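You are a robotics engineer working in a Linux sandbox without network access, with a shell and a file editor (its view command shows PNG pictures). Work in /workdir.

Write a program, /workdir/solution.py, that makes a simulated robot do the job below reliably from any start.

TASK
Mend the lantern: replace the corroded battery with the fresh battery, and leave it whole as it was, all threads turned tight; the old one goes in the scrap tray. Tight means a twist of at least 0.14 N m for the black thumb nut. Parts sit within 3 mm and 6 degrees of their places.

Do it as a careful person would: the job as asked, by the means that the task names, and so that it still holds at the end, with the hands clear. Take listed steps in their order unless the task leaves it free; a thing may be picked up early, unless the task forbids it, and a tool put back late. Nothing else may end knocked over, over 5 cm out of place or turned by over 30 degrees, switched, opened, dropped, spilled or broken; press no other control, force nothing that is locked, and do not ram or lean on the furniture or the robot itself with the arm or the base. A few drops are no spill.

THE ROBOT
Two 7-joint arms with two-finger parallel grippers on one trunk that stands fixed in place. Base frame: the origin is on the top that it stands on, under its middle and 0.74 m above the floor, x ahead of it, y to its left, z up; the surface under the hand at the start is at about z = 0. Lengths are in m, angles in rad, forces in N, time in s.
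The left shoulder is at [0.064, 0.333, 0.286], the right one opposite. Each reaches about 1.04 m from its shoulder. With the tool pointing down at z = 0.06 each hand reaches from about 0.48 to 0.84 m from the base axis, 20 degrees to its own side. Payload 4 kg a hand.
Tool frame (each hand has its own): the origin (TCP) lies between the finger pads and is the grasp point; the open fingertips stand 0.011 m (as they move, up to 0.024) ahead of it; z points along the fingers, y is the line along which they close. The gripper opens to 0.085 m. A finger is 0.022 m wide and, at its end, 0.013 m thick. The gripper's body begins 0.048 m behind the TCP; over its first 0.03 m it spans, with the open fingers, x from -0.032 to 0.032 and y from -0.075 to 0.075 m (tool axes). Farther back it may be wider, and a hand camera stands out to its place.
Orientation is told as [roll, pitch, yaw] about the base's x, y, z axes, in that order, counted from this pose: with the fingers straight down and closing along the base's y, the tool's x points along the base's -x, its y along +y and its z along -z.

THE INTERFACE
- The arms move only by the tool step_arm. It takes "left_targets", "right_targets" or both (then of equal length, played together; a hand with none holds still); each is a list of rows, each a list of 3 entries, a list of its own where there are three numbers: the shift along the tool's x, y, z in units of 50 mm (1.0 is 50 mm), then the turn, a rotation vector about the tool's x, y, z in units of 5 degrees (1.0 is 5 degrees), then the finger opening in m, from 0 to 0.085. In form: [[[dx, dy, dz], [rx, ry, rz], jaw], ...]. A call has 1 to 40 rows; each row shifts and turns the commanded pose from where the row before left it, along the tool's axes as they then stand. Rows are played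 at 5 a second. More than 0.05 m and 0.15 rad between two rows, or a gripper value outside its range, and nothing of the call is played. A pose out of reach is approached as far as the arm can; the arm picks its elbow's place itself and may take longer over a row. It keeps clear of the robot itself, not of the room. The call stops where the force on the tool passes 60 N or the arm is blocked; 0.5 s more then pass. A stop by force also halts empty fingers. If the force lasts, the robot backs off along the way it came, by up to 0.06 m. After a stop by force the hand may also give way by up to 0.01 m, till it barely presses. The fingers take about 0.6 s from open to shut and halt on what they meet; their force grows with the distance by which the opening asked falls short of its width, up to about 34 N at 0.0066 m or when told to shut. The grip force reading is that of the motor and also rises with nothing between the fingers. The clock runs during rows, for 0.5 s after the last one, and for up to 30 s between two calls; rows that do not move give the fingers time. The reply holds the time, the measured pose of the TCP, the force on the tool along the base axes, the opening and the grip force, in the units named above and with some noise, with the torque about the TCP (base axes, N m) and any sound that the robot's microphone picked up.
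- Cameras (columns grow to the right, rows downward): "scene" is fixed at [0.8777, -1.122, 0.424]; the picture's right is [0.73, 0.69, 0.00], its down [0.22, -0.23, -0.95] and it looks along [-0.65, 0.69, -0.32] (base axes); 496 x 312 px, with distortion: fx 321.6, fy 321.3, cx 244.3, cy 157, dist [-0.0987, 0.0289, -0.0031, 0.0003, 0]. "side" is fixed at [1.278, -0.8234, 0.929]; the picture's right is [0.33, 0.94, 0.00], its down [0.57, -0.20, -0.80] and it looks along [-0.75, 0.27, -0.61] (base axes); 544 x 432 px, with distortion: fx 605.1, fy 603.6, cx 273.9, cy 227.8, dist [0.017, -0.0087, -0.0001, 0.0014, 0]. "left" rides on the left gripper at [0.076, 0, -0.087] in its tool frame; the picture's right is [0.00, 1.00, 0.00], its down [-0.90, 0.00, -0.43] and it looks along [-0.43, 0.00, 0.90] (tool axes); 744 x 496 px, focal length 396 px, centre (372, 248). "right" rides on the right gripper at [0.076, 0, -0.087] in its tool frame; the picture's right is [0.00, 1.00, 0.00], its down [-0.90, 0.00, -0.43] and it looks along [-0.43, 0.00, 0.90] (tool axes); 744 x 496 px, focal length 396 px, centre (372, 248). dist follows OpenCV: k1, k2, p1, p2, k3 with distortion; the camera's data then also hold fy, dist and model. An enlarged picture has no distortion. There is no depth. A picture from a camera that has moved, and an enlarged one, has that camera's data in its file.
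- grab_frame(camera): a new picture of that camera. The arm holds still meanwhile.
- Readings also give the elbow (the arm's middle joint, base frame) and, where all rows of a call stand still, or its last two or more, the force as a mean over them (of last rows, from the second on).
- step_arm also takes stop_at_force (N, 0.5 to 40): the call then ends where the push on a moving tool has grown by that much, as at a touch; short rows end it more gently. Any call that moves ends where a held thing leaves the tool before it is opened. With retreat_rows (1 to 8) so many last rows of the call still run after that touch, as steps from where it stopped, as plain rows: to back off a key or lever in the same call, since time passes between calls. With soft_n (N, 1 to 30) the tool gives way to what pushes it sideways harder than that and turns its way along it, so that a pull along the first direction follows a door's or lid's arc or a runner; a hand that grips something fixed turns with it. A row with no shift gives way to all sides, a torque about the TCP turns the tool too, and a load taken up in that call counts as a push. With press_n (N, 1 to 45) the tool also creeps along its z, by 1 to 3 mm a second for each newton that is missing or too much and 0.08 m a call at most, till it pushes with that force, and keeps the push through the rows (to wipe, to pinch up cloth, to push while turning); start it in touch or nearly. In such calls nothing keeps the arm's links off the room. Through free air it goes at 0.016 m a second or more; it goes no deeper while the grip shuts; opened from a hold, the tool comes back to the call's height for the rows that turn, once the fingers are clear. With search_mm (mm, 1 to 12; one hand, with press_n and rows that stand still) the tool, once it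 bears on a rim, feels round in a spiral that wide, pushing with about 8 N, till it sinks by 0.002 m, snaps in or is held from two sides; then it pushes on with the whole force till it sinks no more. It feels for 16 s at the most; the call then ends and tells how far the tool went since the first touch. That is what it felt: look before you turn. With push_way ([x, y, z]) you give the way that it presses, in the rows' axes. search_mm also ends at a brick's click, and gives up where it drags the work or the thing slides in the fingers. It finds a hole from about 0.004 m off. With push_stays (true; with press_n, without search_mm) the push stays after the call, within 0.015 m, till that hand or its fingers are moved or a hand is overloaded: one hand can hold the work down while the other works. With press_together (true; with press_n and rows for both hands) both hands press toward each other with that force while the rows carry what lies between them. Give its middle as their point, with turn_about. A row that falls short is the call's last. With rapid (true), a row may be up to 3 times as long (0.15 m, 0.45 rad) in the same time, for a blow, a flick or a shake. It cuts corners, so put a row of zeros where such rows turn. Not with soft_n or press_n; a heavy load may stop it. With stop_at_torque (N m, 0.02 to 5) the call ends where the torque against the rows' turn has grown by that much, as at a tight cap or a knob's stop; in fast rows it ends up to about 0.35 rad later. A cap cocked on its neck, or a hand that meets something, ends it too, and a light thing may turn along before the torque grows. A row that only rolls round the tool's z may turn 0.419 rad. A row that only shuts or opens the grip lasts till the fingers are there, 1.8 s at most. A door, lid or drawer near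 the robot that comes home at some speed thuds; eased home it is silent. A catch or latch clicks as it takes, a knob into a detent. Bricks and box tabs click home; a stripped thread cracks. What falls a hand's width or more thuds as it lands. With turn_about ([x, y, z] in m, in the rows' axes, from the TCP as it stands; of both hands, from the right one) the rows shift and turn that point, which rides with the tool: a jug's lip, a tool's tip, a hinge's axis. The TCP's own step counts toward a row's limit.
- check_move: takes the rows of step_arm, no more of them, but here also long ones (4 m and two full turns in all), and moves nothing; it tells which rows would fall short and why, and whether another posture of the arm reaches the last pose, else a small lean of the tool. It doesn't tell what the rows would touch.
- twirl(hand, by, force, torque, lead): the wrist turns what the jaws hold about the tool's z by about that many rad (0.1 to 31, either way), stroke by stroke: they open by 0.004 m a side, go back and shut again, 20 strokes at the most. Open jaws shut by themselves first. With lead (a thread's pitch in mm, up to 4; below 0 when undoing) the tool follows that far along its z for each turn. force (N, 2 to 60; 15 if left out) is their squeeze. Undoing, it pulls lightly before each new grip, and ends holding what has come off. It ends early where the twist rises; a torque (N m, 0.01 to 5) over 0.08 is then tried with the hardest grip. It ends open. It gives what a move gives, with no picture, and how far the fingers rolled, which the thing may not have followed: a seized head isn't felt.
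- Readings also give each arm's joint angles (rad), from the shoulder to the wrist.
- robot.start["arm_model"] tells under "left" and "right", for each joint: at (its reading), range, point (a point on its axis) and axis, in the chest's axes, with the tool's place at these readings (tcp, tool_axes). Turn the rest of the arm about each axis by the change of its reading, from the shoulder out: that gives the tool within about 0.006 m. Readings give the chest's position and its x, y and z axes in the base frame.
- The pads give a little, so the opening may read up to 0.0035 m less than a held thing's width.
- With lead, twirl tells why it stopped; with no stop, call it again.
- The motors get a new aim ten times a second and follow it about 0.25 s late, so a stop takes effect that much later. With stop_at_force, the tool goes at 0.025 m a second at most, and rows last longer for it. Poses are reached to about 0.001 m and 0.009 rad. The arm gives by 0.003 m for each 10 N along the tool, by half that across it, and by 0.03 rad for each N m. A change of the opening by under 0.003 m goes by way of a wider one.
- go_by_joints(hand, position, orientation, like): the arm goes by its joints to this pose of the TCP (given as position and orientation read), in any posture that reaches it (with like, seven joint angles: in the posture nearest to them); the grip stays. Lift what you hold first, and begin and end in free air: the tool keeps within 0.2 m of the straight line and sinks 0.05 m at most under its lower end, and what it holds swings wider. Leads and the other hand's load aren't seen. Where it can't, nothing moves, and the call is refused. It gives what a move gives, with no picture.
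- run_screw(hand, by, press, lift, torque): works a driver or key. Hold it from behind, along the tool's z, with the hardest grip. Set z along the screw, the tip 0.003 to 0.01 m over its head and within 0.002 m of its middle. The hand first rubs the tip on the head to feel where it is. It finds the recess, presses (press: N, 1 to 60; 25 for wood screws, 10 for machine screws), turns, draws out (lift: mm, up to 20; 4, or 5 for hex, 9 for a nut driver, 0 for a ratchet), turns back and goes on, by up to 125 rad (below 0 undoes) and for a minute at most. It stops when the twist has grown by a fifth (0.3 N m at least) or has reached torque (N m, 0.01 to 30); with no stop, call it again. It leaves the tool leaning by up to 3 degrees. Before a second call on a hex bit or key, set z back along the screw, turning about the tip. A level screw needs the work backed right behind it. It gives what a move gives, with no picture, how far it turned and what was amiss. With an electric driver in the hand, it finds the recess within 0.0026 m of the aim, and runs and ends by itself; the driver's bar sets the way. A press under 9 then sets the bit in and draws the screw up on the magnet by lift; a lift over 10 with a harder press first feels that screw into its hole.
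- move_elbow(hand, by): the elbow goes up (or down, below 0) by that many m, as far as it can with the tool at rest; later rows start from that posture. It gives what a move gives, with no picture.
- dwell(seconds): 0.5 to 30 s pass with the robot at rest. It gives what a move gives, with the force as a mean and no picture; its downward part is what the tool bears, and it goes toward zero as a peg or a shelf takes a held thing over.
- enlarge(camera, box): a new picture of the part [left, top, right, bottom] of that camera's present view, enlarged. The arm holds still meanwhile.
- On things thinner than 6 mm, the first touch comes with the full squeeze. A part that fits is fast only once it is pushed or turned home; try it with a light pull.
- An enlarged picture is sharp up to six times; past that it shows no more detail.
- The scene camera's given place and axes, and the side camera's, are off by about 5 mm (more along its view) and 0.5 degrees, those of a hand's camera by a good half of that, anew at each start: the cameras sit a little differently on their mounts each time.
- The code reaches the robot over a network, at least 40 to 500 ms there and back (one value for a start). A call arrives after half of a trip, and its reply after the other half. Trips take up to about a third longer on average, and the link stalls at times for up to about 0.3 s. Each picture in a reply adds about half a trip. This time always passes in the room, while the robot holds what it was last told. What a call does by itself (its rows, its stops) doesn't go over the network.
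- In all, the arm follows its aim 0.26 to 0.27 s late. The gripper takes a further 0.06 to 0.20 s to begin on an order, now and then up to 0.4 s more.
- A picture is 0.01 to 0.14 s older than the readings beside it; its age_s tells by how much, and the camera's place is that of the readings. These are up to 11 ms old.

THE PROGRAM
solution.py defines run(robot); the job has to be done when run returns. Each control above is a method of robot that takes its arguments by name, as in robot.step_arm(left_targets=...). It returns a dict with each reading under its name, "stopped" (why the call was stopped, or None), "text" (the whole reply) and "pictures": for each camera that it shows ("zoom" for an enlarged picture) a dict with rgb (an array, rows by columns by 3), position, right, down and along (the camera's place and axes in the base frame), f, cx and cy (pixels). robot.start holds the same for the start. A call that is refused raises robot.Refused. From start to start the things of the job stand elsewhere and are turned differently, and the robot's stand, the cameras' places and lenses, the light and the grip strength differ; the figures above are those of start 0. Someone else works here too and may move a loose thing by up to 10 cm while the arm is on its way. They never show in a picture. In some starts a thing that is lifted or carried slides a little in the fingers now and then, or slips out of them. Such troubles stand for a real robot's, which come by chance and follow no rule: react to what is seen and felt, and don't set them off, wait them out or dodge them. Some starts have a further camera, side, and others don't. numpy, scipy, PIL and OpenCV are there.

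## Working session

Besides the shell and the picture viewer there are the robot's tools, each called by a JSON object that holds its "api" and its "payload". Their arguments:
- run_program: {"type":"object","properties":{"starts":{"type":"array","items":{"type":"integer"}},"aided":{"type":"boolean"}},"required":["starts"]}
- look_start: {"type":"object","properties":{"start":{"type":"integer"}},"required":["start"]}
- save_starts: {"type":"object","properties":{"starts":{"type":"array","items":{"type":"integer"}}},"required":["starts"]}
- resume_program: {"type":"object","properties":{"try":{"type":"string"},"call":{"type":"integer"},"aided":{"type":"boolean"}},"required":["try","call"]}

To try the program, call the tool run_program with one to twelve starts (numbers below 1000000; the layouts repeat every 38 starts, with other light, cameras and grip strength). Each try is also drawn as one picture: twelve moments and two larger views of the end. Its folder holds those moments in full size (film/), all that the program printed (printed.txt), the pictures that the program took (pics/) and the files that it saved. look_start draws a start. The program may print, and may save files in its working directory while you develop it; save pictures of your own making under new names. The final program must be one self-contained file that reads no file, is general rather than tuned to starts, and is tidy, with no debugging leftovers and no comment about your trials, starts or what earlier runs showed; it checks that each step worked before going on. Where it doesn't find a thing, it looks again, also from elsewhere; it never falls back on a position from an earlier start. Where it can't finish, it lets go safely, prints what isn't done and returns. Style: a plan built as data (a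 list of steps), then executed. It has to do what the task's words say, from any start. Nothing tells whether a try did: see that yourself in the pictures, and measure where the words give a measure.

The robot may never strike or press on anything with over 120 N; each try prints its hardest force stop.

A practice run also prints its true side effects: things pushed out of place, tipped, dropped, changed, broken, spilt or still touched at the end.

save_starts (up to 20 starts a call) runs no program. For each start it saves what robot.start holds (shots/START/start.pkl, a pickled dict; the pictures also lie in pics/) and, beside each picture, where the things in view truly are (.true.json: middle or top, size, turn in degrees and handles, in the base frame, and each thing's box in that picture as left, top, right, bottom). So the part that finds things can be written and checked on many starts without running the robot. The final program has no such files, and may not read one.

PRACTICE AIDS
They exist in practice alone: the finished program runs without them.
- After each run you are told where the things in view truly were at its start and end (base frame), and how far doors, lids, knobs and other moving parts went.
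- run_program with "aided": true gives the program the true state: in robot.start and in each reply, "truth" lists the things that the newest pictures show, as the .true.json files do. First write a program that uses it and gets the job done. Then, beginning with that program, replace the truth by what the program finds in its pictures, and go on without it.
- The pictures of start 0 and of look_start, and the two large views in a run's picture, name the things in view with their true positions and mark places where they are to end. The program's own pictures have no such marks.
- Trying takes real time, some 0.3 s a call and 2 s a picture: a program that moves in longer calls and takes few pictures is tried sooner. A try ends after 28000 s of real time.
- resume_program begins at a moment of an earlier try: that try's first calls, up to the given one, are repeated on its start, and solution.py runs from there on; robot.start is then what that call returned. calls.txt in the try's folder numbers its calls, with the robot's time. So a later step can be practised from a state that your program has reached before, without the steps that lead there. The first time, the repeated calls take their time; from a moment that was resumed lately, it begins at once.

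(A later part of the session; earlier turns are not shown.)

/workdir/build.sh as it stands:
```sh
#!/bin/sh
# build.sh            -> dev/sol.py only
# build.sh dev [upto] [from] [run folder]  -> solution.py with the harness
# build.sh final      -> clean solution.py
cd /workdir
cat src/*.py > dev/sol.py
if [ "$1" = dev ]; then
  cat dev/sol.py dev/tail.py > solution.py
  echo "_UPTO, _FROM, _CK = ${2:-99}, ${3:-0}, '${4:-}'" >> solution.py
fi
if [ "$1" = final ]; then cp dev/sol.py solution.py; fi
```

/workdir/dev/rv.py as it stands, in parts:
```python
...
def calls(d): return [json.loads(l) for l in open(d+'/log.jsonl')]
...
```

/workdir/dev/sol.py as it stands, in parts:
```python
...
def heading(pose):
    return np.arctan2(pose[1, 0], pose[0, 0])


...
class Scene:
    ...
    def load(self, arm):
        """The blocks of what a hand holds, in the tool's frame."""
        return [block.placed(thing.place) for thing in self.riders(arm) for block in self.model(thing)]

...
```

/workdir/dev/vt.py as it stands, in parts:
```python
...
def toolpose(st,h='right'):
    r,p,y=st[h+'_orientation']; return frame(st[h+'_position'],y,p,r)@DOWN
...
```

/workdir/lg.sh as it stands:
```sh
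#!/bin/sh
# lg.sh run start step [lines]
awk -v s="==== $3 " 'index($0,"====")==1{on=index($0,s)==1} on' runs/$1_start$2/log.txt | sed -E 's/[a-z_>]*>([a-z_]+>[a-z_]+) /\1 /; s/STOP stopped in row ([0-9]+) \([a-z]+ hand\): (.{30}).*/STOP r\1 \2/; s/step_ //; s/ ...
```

```bash
cd /workdir; sed -i -E 's/([= ])grips\(/\1grasps(/g' src/e_scene.py; grep -n "def gr" src/e_scene.py; ./build.sh; cd dev; cat > fk.sh <<'E'
#!/bin/sh
cd /workdir/dev; SEED=$1 python -u fake.py "$2" 99 2>&1 | sed 's/fi>r se>r ho>r gl>r de>r ba>r/R/; s/fi>l se>l ho>l gl>l de>l ba>l/L/; s/ back0.000.0.00//; s/cal4 //g; s/pics [0-9]* //' | cut -c1-200
E
chmod +x fk.sh; time ./fk.sh 1 "[21,32,33,34]"
```

```text
11:def grasps(height, yaws, offset=0.0, leans=(0.0,)):
21 OK t=1386 cpu 23 6 W=r d0.30 r0.49 R MOVED hood(0.49,-0.68) 
32 OK t=1600 cpu 32 5 W=l d0.00 r0.47 L SLIDE fresh battery r 0.05 lean0.00 fr>r MOVED hood(-0.16,0.39) lean0.35 ho>l 
33 OK t=1505 cpu 28 5 lean0.60 W=l d0.12 r0.54 L MOVED fresh battery(0.04,-0.20) lean0.30 fr>l lean0.30 
34 OK t=1699 cpu 31 5 lean0.30 W=r d0.00 r0.49 R co>r fr>l MOVED hood(-0.41,-0.28) 
real	1m3.919s
user	1m54.185s
sys	0m0.155s
```

```bash
cd /workdir; ./build.sh dev; cp -r src dev/src_e7; cd dev; (nice -n 19 ./fk.sh 2 "list(range(38))" > /tmp/fk2.txt; nice -n 19 ./fk.sh 3 "list(range(38))" > /tmp/fk3.txt) > /dev/null 2>&1 &
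```

```text
(no output)
```

{"api": "run_program", "payload": {"starts": [16,17,20,27,29,30,31,32,11,14,19,24], "aided": true}}

```text
start 16: the program ran to its end; ended at 2105 s after 732 calls; force stops 0; side effects: none; picture: runs/027_start16/film.png
truly, at the start (base frame, m): red lantern body middle [0.177, -0.214, 0.08], turned -35.0 degrees; fresh battery middle [0.118, -0.461, 0.024], turned -40.0 degrees; white lamp deck middle [0.177, -0.214, 0.101], turned -35.0 degrees; clear lantern globe middle [0.177, -0.214, 0.107], turned -35.0 degrees; red lantern hood middle [0.177, -0.214, 0.159], turned -35.0 degrees; black thumb nut middle [0.124, -0.178, 0.161], turned -35.0 degrees; black thumb nut middle [0.229, -0.251, 0.161], turned -35.0 degrees; scrap top [0.366, -0.601, 0.004], turned -67.0 degrees; leaflet middle [0.434, -0.118, 0.133], turned -25.0 degrees; scrap tray middle [0.366, -0.601, 0.016], turned -67.0 degrees
truly, at the end (base frame, m): red lantern body middle [0.179, -0.213, 0.08], turned -35.0 degrees; fresh battery middle [0.178, -0.212, 0.029], turned -34.0 degrees; white lamp deck middle [0.178, -0.213, 0.101], turned -34.0 degrees; clear lantern globe middle [0.177, -0.212, 0.107], turned -80.0 degrees; red lantern hood middle [0.178, -0.213, 0.159], turned -35.0 degrees; black thumb nut middle [0.126, -0.177, 0.161], turned -121.0 degrees; black thumb nut middle [0.231, -0.25, 0.161], turned 161.0 degrees; corroded battery middle [0.365, -0.598, 0.028], turned 143.0 degrees; scrap top [0.366, -0.601, 0.004], turned -67.0 degrees
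To find the things on it: the leaflet is not to be seen.
The lantern is mended.
sim 2105 real 3065 cpu 160 calls 732 pics 149

start 17: the program ran to its end; ended at 1905 s after 621 calls; force stops 0; side effects: none; picture: runs/027_start17/film.png
truly, at the start (base frame, m): red lantern body middle [0.264, -0.267, 0.08], turned -1.0 degrees; fresh battery middle [0.143, -0.431, 0.024], turned -157.0 degrees; white lamp deck middle [0.264, -0.267, 0.101], turned -1.0 degrees; clear lantern globe middle [0.264, -0.267, 0.107], turned -1.0 degrees; red lantern hood middle [0.264, -0.267, 0.159], turned -1.0 degrees; black thumb nut middle [0.2, -0.266, 0.161], turned -1.0 degrees; black thumb nut middle [0.328, -0.268, 0.161], turned -1.0 degrees; scrap top [0.435, -0.503, 0.004], turned -125.0 degrees; scrap tray middle [0.435, -0.503, 0.016], turned -125.0 degrees; leaflet middle [0.585, -0.225, 0.133], turned -32.0 degrees
truly, at the end (base frame, m): red lantern body middle [0.263, -0.267, 0.08], turned -1.0 degrees; fresh battery middle [0.263, -0.267, 0.029], turned -1.0 degrees; white lamp deck middle [0.263, -0.267, 0.101], turned -1.0 degrees; clear lantern globe middle [0.264, -0.267, 0.107], turned 44.0 degrees; red lantern hood middle [0.263, -0.266, 0.159], turned -1.0 degrees; black thumb nut middle [0.199, -0.266, 0.161], turned -91.0 degrees; black thumb nut middle [0.327, -0.268, 0.161], turned 124.0 degrees; corroded battery middle [0.436, -0.504, 0.028], turned -35.0 degrees; scrap top [0.435, -0.503, 0.004], turned -125.0 degrees
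To put in the fresh battery: the fresh battery has moved.
To put in the fresh battery: the fresh battery has moved.
The lantern is mended.
sim 1905 real 2667 cpu 105 calls 621 pics 136

start 20: the program ran to its end; ended at 1168 s after 358 calls; force stops 0; side effects: none; picture: runs/027_start20/film.png
truly, at the start (base frame, m): red lantern body middle [0.159, -0.187, 0.08], turned -166.0 degrees; fresh battery middle [0.21, -0.395, 0.024], turned 74.0 degrees; white lamp deck middle [0.159, -0.187, 0.101], turned -166.0 degrees; clear lantern globe middle [0.159, -0.187, 0.107], turned -166.0 degrees; red lantern hood middle [0.159, -0.187, 0.159], turned -166.0 degrees; black thumb nut middle [0.221, -0.172, 0.161], turned -166.0 degrees; black thumb nut middle [0.097, -0.203, 0.161], turned -166.0 degrees; scrap top [0.107, -0.638, 0.004], turned -115.0 degrees; leaflet middle [0.442, -0.372, 0.133], turned -69.0 degrees
truly, at the end (base frame, m): red lantern body middle [0.198, -0.094, 0.08], turned -139.0 degrees; fresh battery middle [0.229, -0.459, 0.024], turned 72.0 degrees; yellow hold-down bar middle [0.11, 0.144, 0.007], turned 174.0 degrees; white lamp deck middle [0.31, -0.729, 0.033], turned 123.0 degrees; clear lantern globe middle [0.386, -0.029, 0.035], turned -137.0 degrees; red lantern hood middle [0.336, 0.12, 0.022], turned -121.0 degrees; black thumb nut middle [0.461, 0.022, 0.009], turned -64.0 degrees; black thumb nut middle [0.184, 0.146, 0.009], turned 121.0 degrees; corroded battery middle [0.107, -0.636, 0.028], turned 125.0 degrees; scrap top [0.107, -0.638, 0.004], turned -115.0 degrees; scrap tray middle [0.107, -0.638, 0.016], turned -115.0 degrees
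To find the things on it: the fresh battery is not to be seen.
To put in the fresh battery: the fingers do not get round the fresh battery.
To put in the fresh battery: the fresh battery has moved.
To put in the fresh battery: no hand gets at the fresh battery.
To put in the fresh battery: no hand gets at the fresh battery.
To put in the fresh battery: no hand gets at the fresh battery.
To put in the fresh battery: no hand gets at the fresh battery.
To put in the fresh battery: no hand gets at the fresh battery.
To put in the fresh battery: no hand gets at the fresh battery.
Not done: put in the fresh battery; put back the bar; put back the deck; put back the globe; put back the hood; screw on the second nut; screw on the first nut; tighten the first nut; tighten the second nut; return the lantern to its place; take the hands away.
sim 1168 real 1644 cpu 118 calls 358 pics 77

start 27: the program ran to its end; ended at 1810 s after 622 calls; force stops 0; side effects: none; picture: runs/027_start27/film.png
truly, at the start (base frame, m): red lantern body middle [0.18, -0.251, 0.08], turned -57.0 degrees; fresh battery middle [0.245, -0.419, 0.024], turned 87.0 degrees; white lamp deck middle [0.18, -0.251, 0.101], turned -57.0 degrees; clear lantern globe middle [0.18, -0.251, 0.107], turned -57.0 degrees; red lantern hood middle [0.18, -0.251, 0.159], turned -57.0 degrees; black thumb nut middle [0.146, -0.197, 0.161], turned -57.0 degrees; black thumb nut middle [0.215, -0.305, 0.161], turned -57.0 degrees; scrap top [0.398, -0.547, 0.004], turned -61.0 degrees; leaflet middle [0.395, -0.114, 0.133], turned -27.0 degrees; scrap tray middle [0.398, -0.547, 0.016], turned -61.0 degrees
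truly, at the end (base frame, m): red lantern body middle [0.181, -0.249, 0.08], turned -58.0 degrees; fresh battery middle [0.181, -0.25, 0.029], turned -57.0 degrees; white lamp deck middle [0.181, -0.25, 0.101], turned -58.0 degrees; clear lantern globe middle [0.181, -0.25, 0.107], turned -58.0 degrees; red lantern hood middle [0.181, -0.25, 0.159], turned -58.0 degrees; black thumb nut middle [0.146, -0.195, 0.161], turned 159.0 degrees; black thumb nut middle [0.215, -0.303, 0.161], turned 127.0 degrees; corroded battery middle [0.401, -0.549, 0.028], turned -1.0 degrees; scrap top [0.398, -0.547, 0.004], turned -61.0 degrees
To put in the fresh battery: the fresh battery has moved.
The lantern is mended.
sim 1810 real 2653 cpu 109 calls 622 pics 136

start 29: the program ran to its end; ended at 1819 s after 650 calls; force stops 0; side effects: none; picture: runs/027_start29/film.png
truly, at the start (base frame, m): red lantern body middle [0.274, -0.398, 0.08], turned -32.0 degrees; fresh battery middle [0.186, -0.201, 0.024], turned -142.0 degrees; white lamp deck middle [0.274, -0.398, 0.101], turned -32.0 degrees; clear lantern globe middle [0.274, -0.398, 0.107], turned -32.0 degrees; red lantern hood middle [0.274, -0.398, 0.159], turned -32.0 degrees; black thumb nut middle [0.22, -0.364, 0.161], turned -32.0 degrees; black thumb nut middle [0.329, -0.431, 0.161], turned -32.0 degrees; scrap top [0.473, -0.558, 0.004], turned -26.0 degrees; leaflet middle [0.456, -0.193, 0.133], turned -50.0 degrees; scrap tray middle [0.473, -0.558, 0.016], turned -26.0 degrees
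truly, at the end (base frame, m): red lantern body middle [0.279, -0.399, 0.08], turned -32.0 degrees; fresh battery middle [0.279, -0.4, 0.029], turned -31.0 degrees; white lamp deck middle [0.279, -0.399, 0.101], turned -31.0 degrees; clear lantern globe middle [0.278, -0.399, 0.107], turned -32.0 degrees; red lantern hood middle [0.278, -0.399, 0.159], turned -32.0 degrees; black thumb nut middle [0.225, -0.366, 0.161], turned -49.0 degrees; black thumb nut middle [0.334, -0.433, 0.161], turned 154.0 degrees; corroded battery middle [0.473, -0.559, 0.028], turned -87.0 degrees; scrap top [0.473, -0.558, 0.004], turned -26.0 degrees
To put back the bar: the bar has moved.
The lantern is mended.
sim 1818 real 2666 cpu 114 calls 650 pics 135

start 30: the program ran to its end; ended at 2318 s after 940 calls; force stops 0; side effects: ln thumb nut1 is still touched; picture: runs/027_start30/film.png
truly, at the start (base frame, m): red lantern body middle [0.165, -0.246, 0.08], turned -44.0 degrees; fresh battery middle [0.374, -0.324, 0.024], turned -138.0 degrees; white lamp deck middle [0.165, -0.246, 0.101], turned -44.0 degrees; clear lantern globe middle [0.165, -0.246, 0.107], turned -44.0 degrees; red lantern hood middle [0.165, -0.246, 0.159], turned -44.0 degrees; black thumb nut middle [0.119, -0.202, 0.161], turned -44.0 degrees; black thumb nut middle [0.212, -0.291, 0.161], turned -44.0 degrees; scrap top [0.249, -0.482, 0.004], turned -84.0 degrees; leaflet middle [0.41, -0.073, 0.133], turned -44.0 degrees; scrap tray middle [0.249, -0.482, 0.016], turned -84.0 degrees
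truly, at the end (base frame, m): red lantern body middle [0.158, -0.202, 0.08], turned -53.0 degrees; fresh battery middle [0.158, -0.203, 0.029], turned -53.0 degrees; white lamp deck middle [0.158, -0.203, 0.101], turned -53.0 degrees; clear lantern globe middle [0.158, -0.204, 0.107], turned -53.0 degrees; red lantern hood middle [0.159, -0.203, 0.159], turned -52.0 degrees; black thumb nut middle [0.119, -0.151, 0.161], turned 88.0 degrees; black thumb nut middle [0.161, -0.134, 0.259], turned 126.0 degrees; corroded battery middle [0.249, -0.481, 0.028], turned -24.0 degrees; scrap top [0.249, -0.482, 0.004], turned -84.0 degrees; leaflet middle [0.41, -0.073, 0.133], turned -44.0 degrees; scrap tray middle [0.249, -0.482, 0.016], turned -84.0 degrees
To put in the fresh battery: the fingers do not get round the fresh battery.
To put in the fresh battery: the fresh battery has moved.
To put in the fresh battery: the fresh battery has moved.
To screw on the second nut: the fingers do not get round the second nut.
To screw on the second nut: the fingers do not get round the second nut.
To screw on the first nut: the nut did not take the thread.
To screw on the first nut: no grip takes the first nut to the lantern.
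To screw on the first nut: no grip takes the first nut to the lantern.
To screw on the first nut: no grip takes the first nut to the lantern.
To screw on the first nut: there is no free place for the first nut.
To screw on the first nut: there is no free place for the first nut.
To screw on the first nut: there is no free place for the first nut.
To screw on the first nut: there is no free place for the first nut.
To let go: there is no free place for the first nut.
To let go: there is no free place for the first nut.
To let go: there is no free place for the first nut.
To let go: there is no free place for the first nut.
To let go: there is no free place for the first nut.
To let go: there is no free place for the first nut.
To let go: there is no free place for the first nut.
To let go: there is no free place for the first nut.
Not done: screw on the first nut; tighten the first nut; tighten the second nut; return the lantern to its place; take the hands away.
sim 2318 real 3143 cpu 196 calls 940 pics 217

start 31: the program ran to its end; ended at 1744 s after 592 calls; force stops 0; side effects: none; picture: runs/027_start31/film.png
truly, at the start (base frame, m): red lantern body middle [0.165, -0.24, 0.08], turned -61.0 degrees; fresh battery middle [0.347, -0.331, 0.024], turned -128.0 degrees; white lamp deck middle [0.165, -0.24, 0.101], turned -61.0 degrees; clear lantern globe middle [0.165, -0.24, 0.107], turned -61.0 degrees; red lantern hood middle [0.165, -0.24, 0.159], turned -61.0 degrees; black thumb nut middle [0.134, -0.184, 0.161], turned -61.0 degrees; black thumb nut middle [0.196, -0.296, 0.161], turned -61.0 degrees; scrap top [0.321, -0.551, 0.004], turned -59.0 degrees; leaflet middle [0.302, 0.069, 0.133], turned -38.0 degrees;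 scrap tray middle [0.321, -0.551, 0.016], turned -59.0 degrees
truly, at the end (base frame, m): red lantern body middle [0.169, -0.237, 0.08], turned -61.0 degrees; fresh battery middle [0.169, -0.237, 0.029], turned -62.0 degrees; white lamp deck middle [0.169, -0.236, 0.101], turned -61.0 degrees; clear lantern globe middle [0.168, -0.235, 0.107], turned -61.0 degrees; red lantern hood middle [0.168, -0.236, 0.159], turned -61.0 degrees; black thumb nut middle [0.138, -0.18, 0.161], turned 149.0 degrees; black thumb nut middle [0.199, -0.293, 0.161], turned 153.0 degrees; corroded battery middle [0.321, -0.55, 0.028], turned 2.0 degrees; scrap top [0.321, -0.551, 0.004], turned -59.0 degrees; leaflet middle [0.302, 0.069, 0.133], turned -38.0 degrees
The lantern is mended.
sim 1744 real 2668 cpu 118 calls 592 pics 129

start 32: the program ran to its end; ended at 2176 s after 701 calls; force stops 0; side effects: none; picture: runs/027_start32/film.png
truly, at the start (base frame, m): red lantern body middle [0.149, -0.132, 0.08], turned 127.0 degrees; fresh battery middle [0.025, 0.098, 0.024], turned -4.0 degrees; white lamp deck middle [0.149, -0.132, 0.101], turned 127.0 degrees; clear lantern globe middle [0.149, -0.132, 0.107], turned 127.0 degrees; red lantern hood middle [0.149, -0.132, 0.159], turned 127.0 degrees; black thumb nut middle [0.187, -0.183, 0.161], turned 127.0 degrees; black thumb nut middle [0.11, -0.081, 0.161], turned 127.0 degrees; scrap top [0.218, 0.069, 0.004], turned 92.0 degrees
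truly, at the end (base frame, m): red lantern body middle [0.151, -0.124, 0.08], turned 124.0 degrees; fresh battery middle [0.15, -0.125, 0.029], turned 124.0 degrees; white lamp deck middle [0.151, -0.124, 0.101], turned 125.0 degrees; clear lantern globe middle [0.151, -0.125, 0.107], turned 170.0 degrees; red lantern hood middle [0.151, -0.125, 0.159], turned 125.0 degrees; black thumb nut middle [0.187, -0.177, 0.161], turned -151.0 degrees; black thumb nut middle [0.115, -0.071, 0.161], turned -53.0 degrees; corroded battery middle [0.219, 0.069, 0.028], turned 151.0 degrees; scrap top [0.218, 0.069, 0.004], turned 92.0 degrees
To put in the fresh battery: the fresh battery has moved.
The lantern is mended.
sim 2176 real 2963 cpu 116 calls 701 pics 140

start 11: the program ran to its end; ended at 1932 s after 673 calls; force stops 0; side effects: none; picture: runs/027_start11/film.png
truly, at the start (base frame, m): red lantern body middle [0.175, -0.017, 0.08], turned -179.0 degrees; fresh battery middle [0.11, 0.167, 0.024], turned 86.0 degrees; white lamp deck middle [0.175, -0.017, 0.101], turned -179.0 degrees; clear lantern globe middle [0.175, -0.017, 0.107], turned -179.0 degrees; red lantern hood middle [0.175, -0.017, 0.159], turned -179.0 degrees; black thumb nut middle [0.239, -0.015, 0.161], turned -179.0 degrees; black thumb nut middle [0.112, -0.018, 0.161], turned -179.0 degrees; scrap top [0.234, 0.349, 0.004], turned 76.0 degrees; scrap tray middle [0.234, 0.349, 0.016], turned 76.0 degrees
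truly, at the end (base frame, m): red lantern body middle [0.174, -0.017, 0.08], turned -178.0 degrees; fresh battery middle [0.175, -0.017, 0.029], turned -178.0 degrees; white lamp deck middle [0.174, -0.017, 0.101], turned -178.0 degrees; clear lantern globe middle [0.176, -0.016, 0.107], turned -177.0 degrees; red lantern hood middle [0.175, -0.017, 0.159], turned -179.0 degrees; black thumb nut middle [0.238, -0.014, 0.161], turned 13.0 degrees; black thumb nut middle [0.11, -0.019, 0.161], turned 157.0 degrees; corroded battery middle [0.233, 0.35, 0.028], turned 106.0 degrees; scrap top [0.234, 0.349, 0.004], turned 76.0 degrees
To put back the bar: the fingers do not get round the bar.
To put back the bar: the bar has moved.
The lantern is mended.
sim 1932 real 2690 cpu 107 calls 673 pics 137

start 14: the program ran to its end; ended at 2001 s after 667 calls; force stops 0; side effects: none; picture: runs/027_start14/film.png
truly, at the start (base frame, m): red lantern body middle [0.22, -0.214, 0.08], turned 77.0 degrees; fresh battery middle [0.159, -0.043, 0.024], turned -171.0 degrees; white lamp deck middle [0.22, -0.214, 0.101], turned 77.0 degrees; clear lantern globe middle [0.22, -0.214, 0.107], turned 77.0 degrees; red lantern hood middle [0.22, -0.214, 0.159], turned 77.0 degrees; black thumb nut middle [0.206, -0.276, 0.161], turned 77.0 degrees; black thumb nut middle [0.234, -0.151, 0.161], turned 77.0 degrees; scrap top [0.186, 0.115, 0.004], turned 67.0 degrees
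truly, at the end (base frame, m): red lantern body middle [0.222, -0.213, 0.08], turned 76.0 degrees; fresh battery middle [0.222, -0.213, 0.029], turned 76.0 degrees; white lamp deck middle [0.222, -0.212, 0.101], turned 76.0 degrees; clear lantern globe middle [0.222, -0.212, 0.107], turned 79.0 degrees; red lantern hood middle [0.223, -0.213, 0.159], turned 76.0 degrees; black thumb nut middle [0.207, -0.275, 0.161], turned -85.0 degrees; black thumb nut middle [0.238, -0.151, 0.161], turned -111.0 degrees; corroded battery middle [0.186, 0.115, 0.028], turned -54.0 degrees; scrap top [0.186, 0.115, 0.004], turned 67.0 degrees
To put back the deck: the deck has moved.
The lantern is mended.
sim 2000 real 2851 cpu 99 calls 667 pics 137

start 19: the program ran to its end; ended at 1796 s after 612 calls; force stops 0; side effects: none; picture: runs/027_start19/film.png
truly, at the start (base frame, m): red lantern body middle [0.197, 0.097, 0.08], turned 87.0 degrees; fresh battery middle [0.181, 0.249, 0.024], turned -89.0 degrees; white lamp deck middle [0.197, 0.097, 0.101], turned 87.0 degrees; clear lantern globe middle [0.197, 0.097, 0.107], turned 87.0 degrees; red lantern hood middle [0.197, 0.097, 0.159], turned 87.0 degrees; black thumb nut middle [0.193, 0.034, 0.161], turned 87.0 degrees; black thumb nut middle [0.201, 0.161, 0.161], turned 87.0 degrees; scrap top [0.203, 0.49, 0.004], turned 105.0 degrees; scrap tray middle [0.203, 0.49, 0.016], turned 105.0 degrees
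truly, at the end (base frame, m): red lantern body middle [0.195, 0.094, 0.08], turned 87.0 degrees; fresh battery middle [0.195, 0.094, 0.029], turned 86.0 degrees; yellow hold-down bar middle [0.193, 0.063, 0.059], turned 87.0 degrees; white lamp deck middle [0.195, 0.094, 0.101], turned 87.0 degrees; clear lantern globe middle [0.196, 0.094, 0.107], turned 86.0 degrees; red lantern hood middle [0.196, 0.093, 0.159], turned 87.0 degrees; black thumb nut middle [0.191, 0.03, 0.161], turned -136.0 degrees; black thumb nut middle [0.199, 0.158, 0.161], turned 79.0 degrees; corroded battery middle [0.204, 0.491, 0.028], turned -135.0 degrees; scrap top [0.203, 0.49, 0.004], turned 105.0 degrees
To put in the fresh battery: the fresh battery has moved.
The lantern is mended.
sim 1796 real 2493 cpu 99 calls 612 pics 126

start 24: the program ran to its end; ended at 1748 s after 596 calls; force stops 0; side effects: none; picture: runs/027_start24/film.png
truly, at the start (base frame, m): red lantern body middle [0.182, -0.001, 0.08], turned 38.0 degrees; fresh battery middle [0.122, 0.175, 0.024], turned -90.0 degrees; white lamp deck middle [0.182, -0.001, 0.101], turned 38.0 degrees; clear lantern globe middle [0.182, -0.001, 0.107], turned 38.0 degrees; red lantern hood middle [0.182, -0.001, 0.159], turned 38.0 degrees; black thumb nut middle [0.132, -0.04, 0.161], turned 38.0 degrees; black thumb nut middle [0.233, 0.038, 0.161], turned 38.0 degrees; scrap top [0.254, 0.323, 0.004], turned 88.0 degrees; scrap tray middle [0.254, 0.323, 0.016], turned 88.0 degrees
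truly, at the end (base frame, m): red lantern body middle [0.18, 0.0, 0.08], turned 37.0 degrees; fresh battery middle [0.18, -0.001, 0.029], turned 37.0 degrees; white lamp deck middle [0.181, 0.0, 0.101], turned 36.0 degrees; clear lantern globe middle [0.182, 0.0, 0.107], turned 37.0 degrees; red lantern hood middle [0.18, 0.0, 0.159], turned 36.0 degrees; black thumb nut middle [0.129, -0.038, 0.161], turned 0.0 degrees; black thumb nut middle [0.232, 0.038, 0.161], turned -144.0 degrees; corroded battery middle [0.256, 0.321, 0.028], turned -32.0 degrees; scrap top [0.254, 0.323, 0.004], turned 88.0 degrees
The lantern is mended.
sim 1748 real 2509 cpu 90 calls 596 pics 120
```

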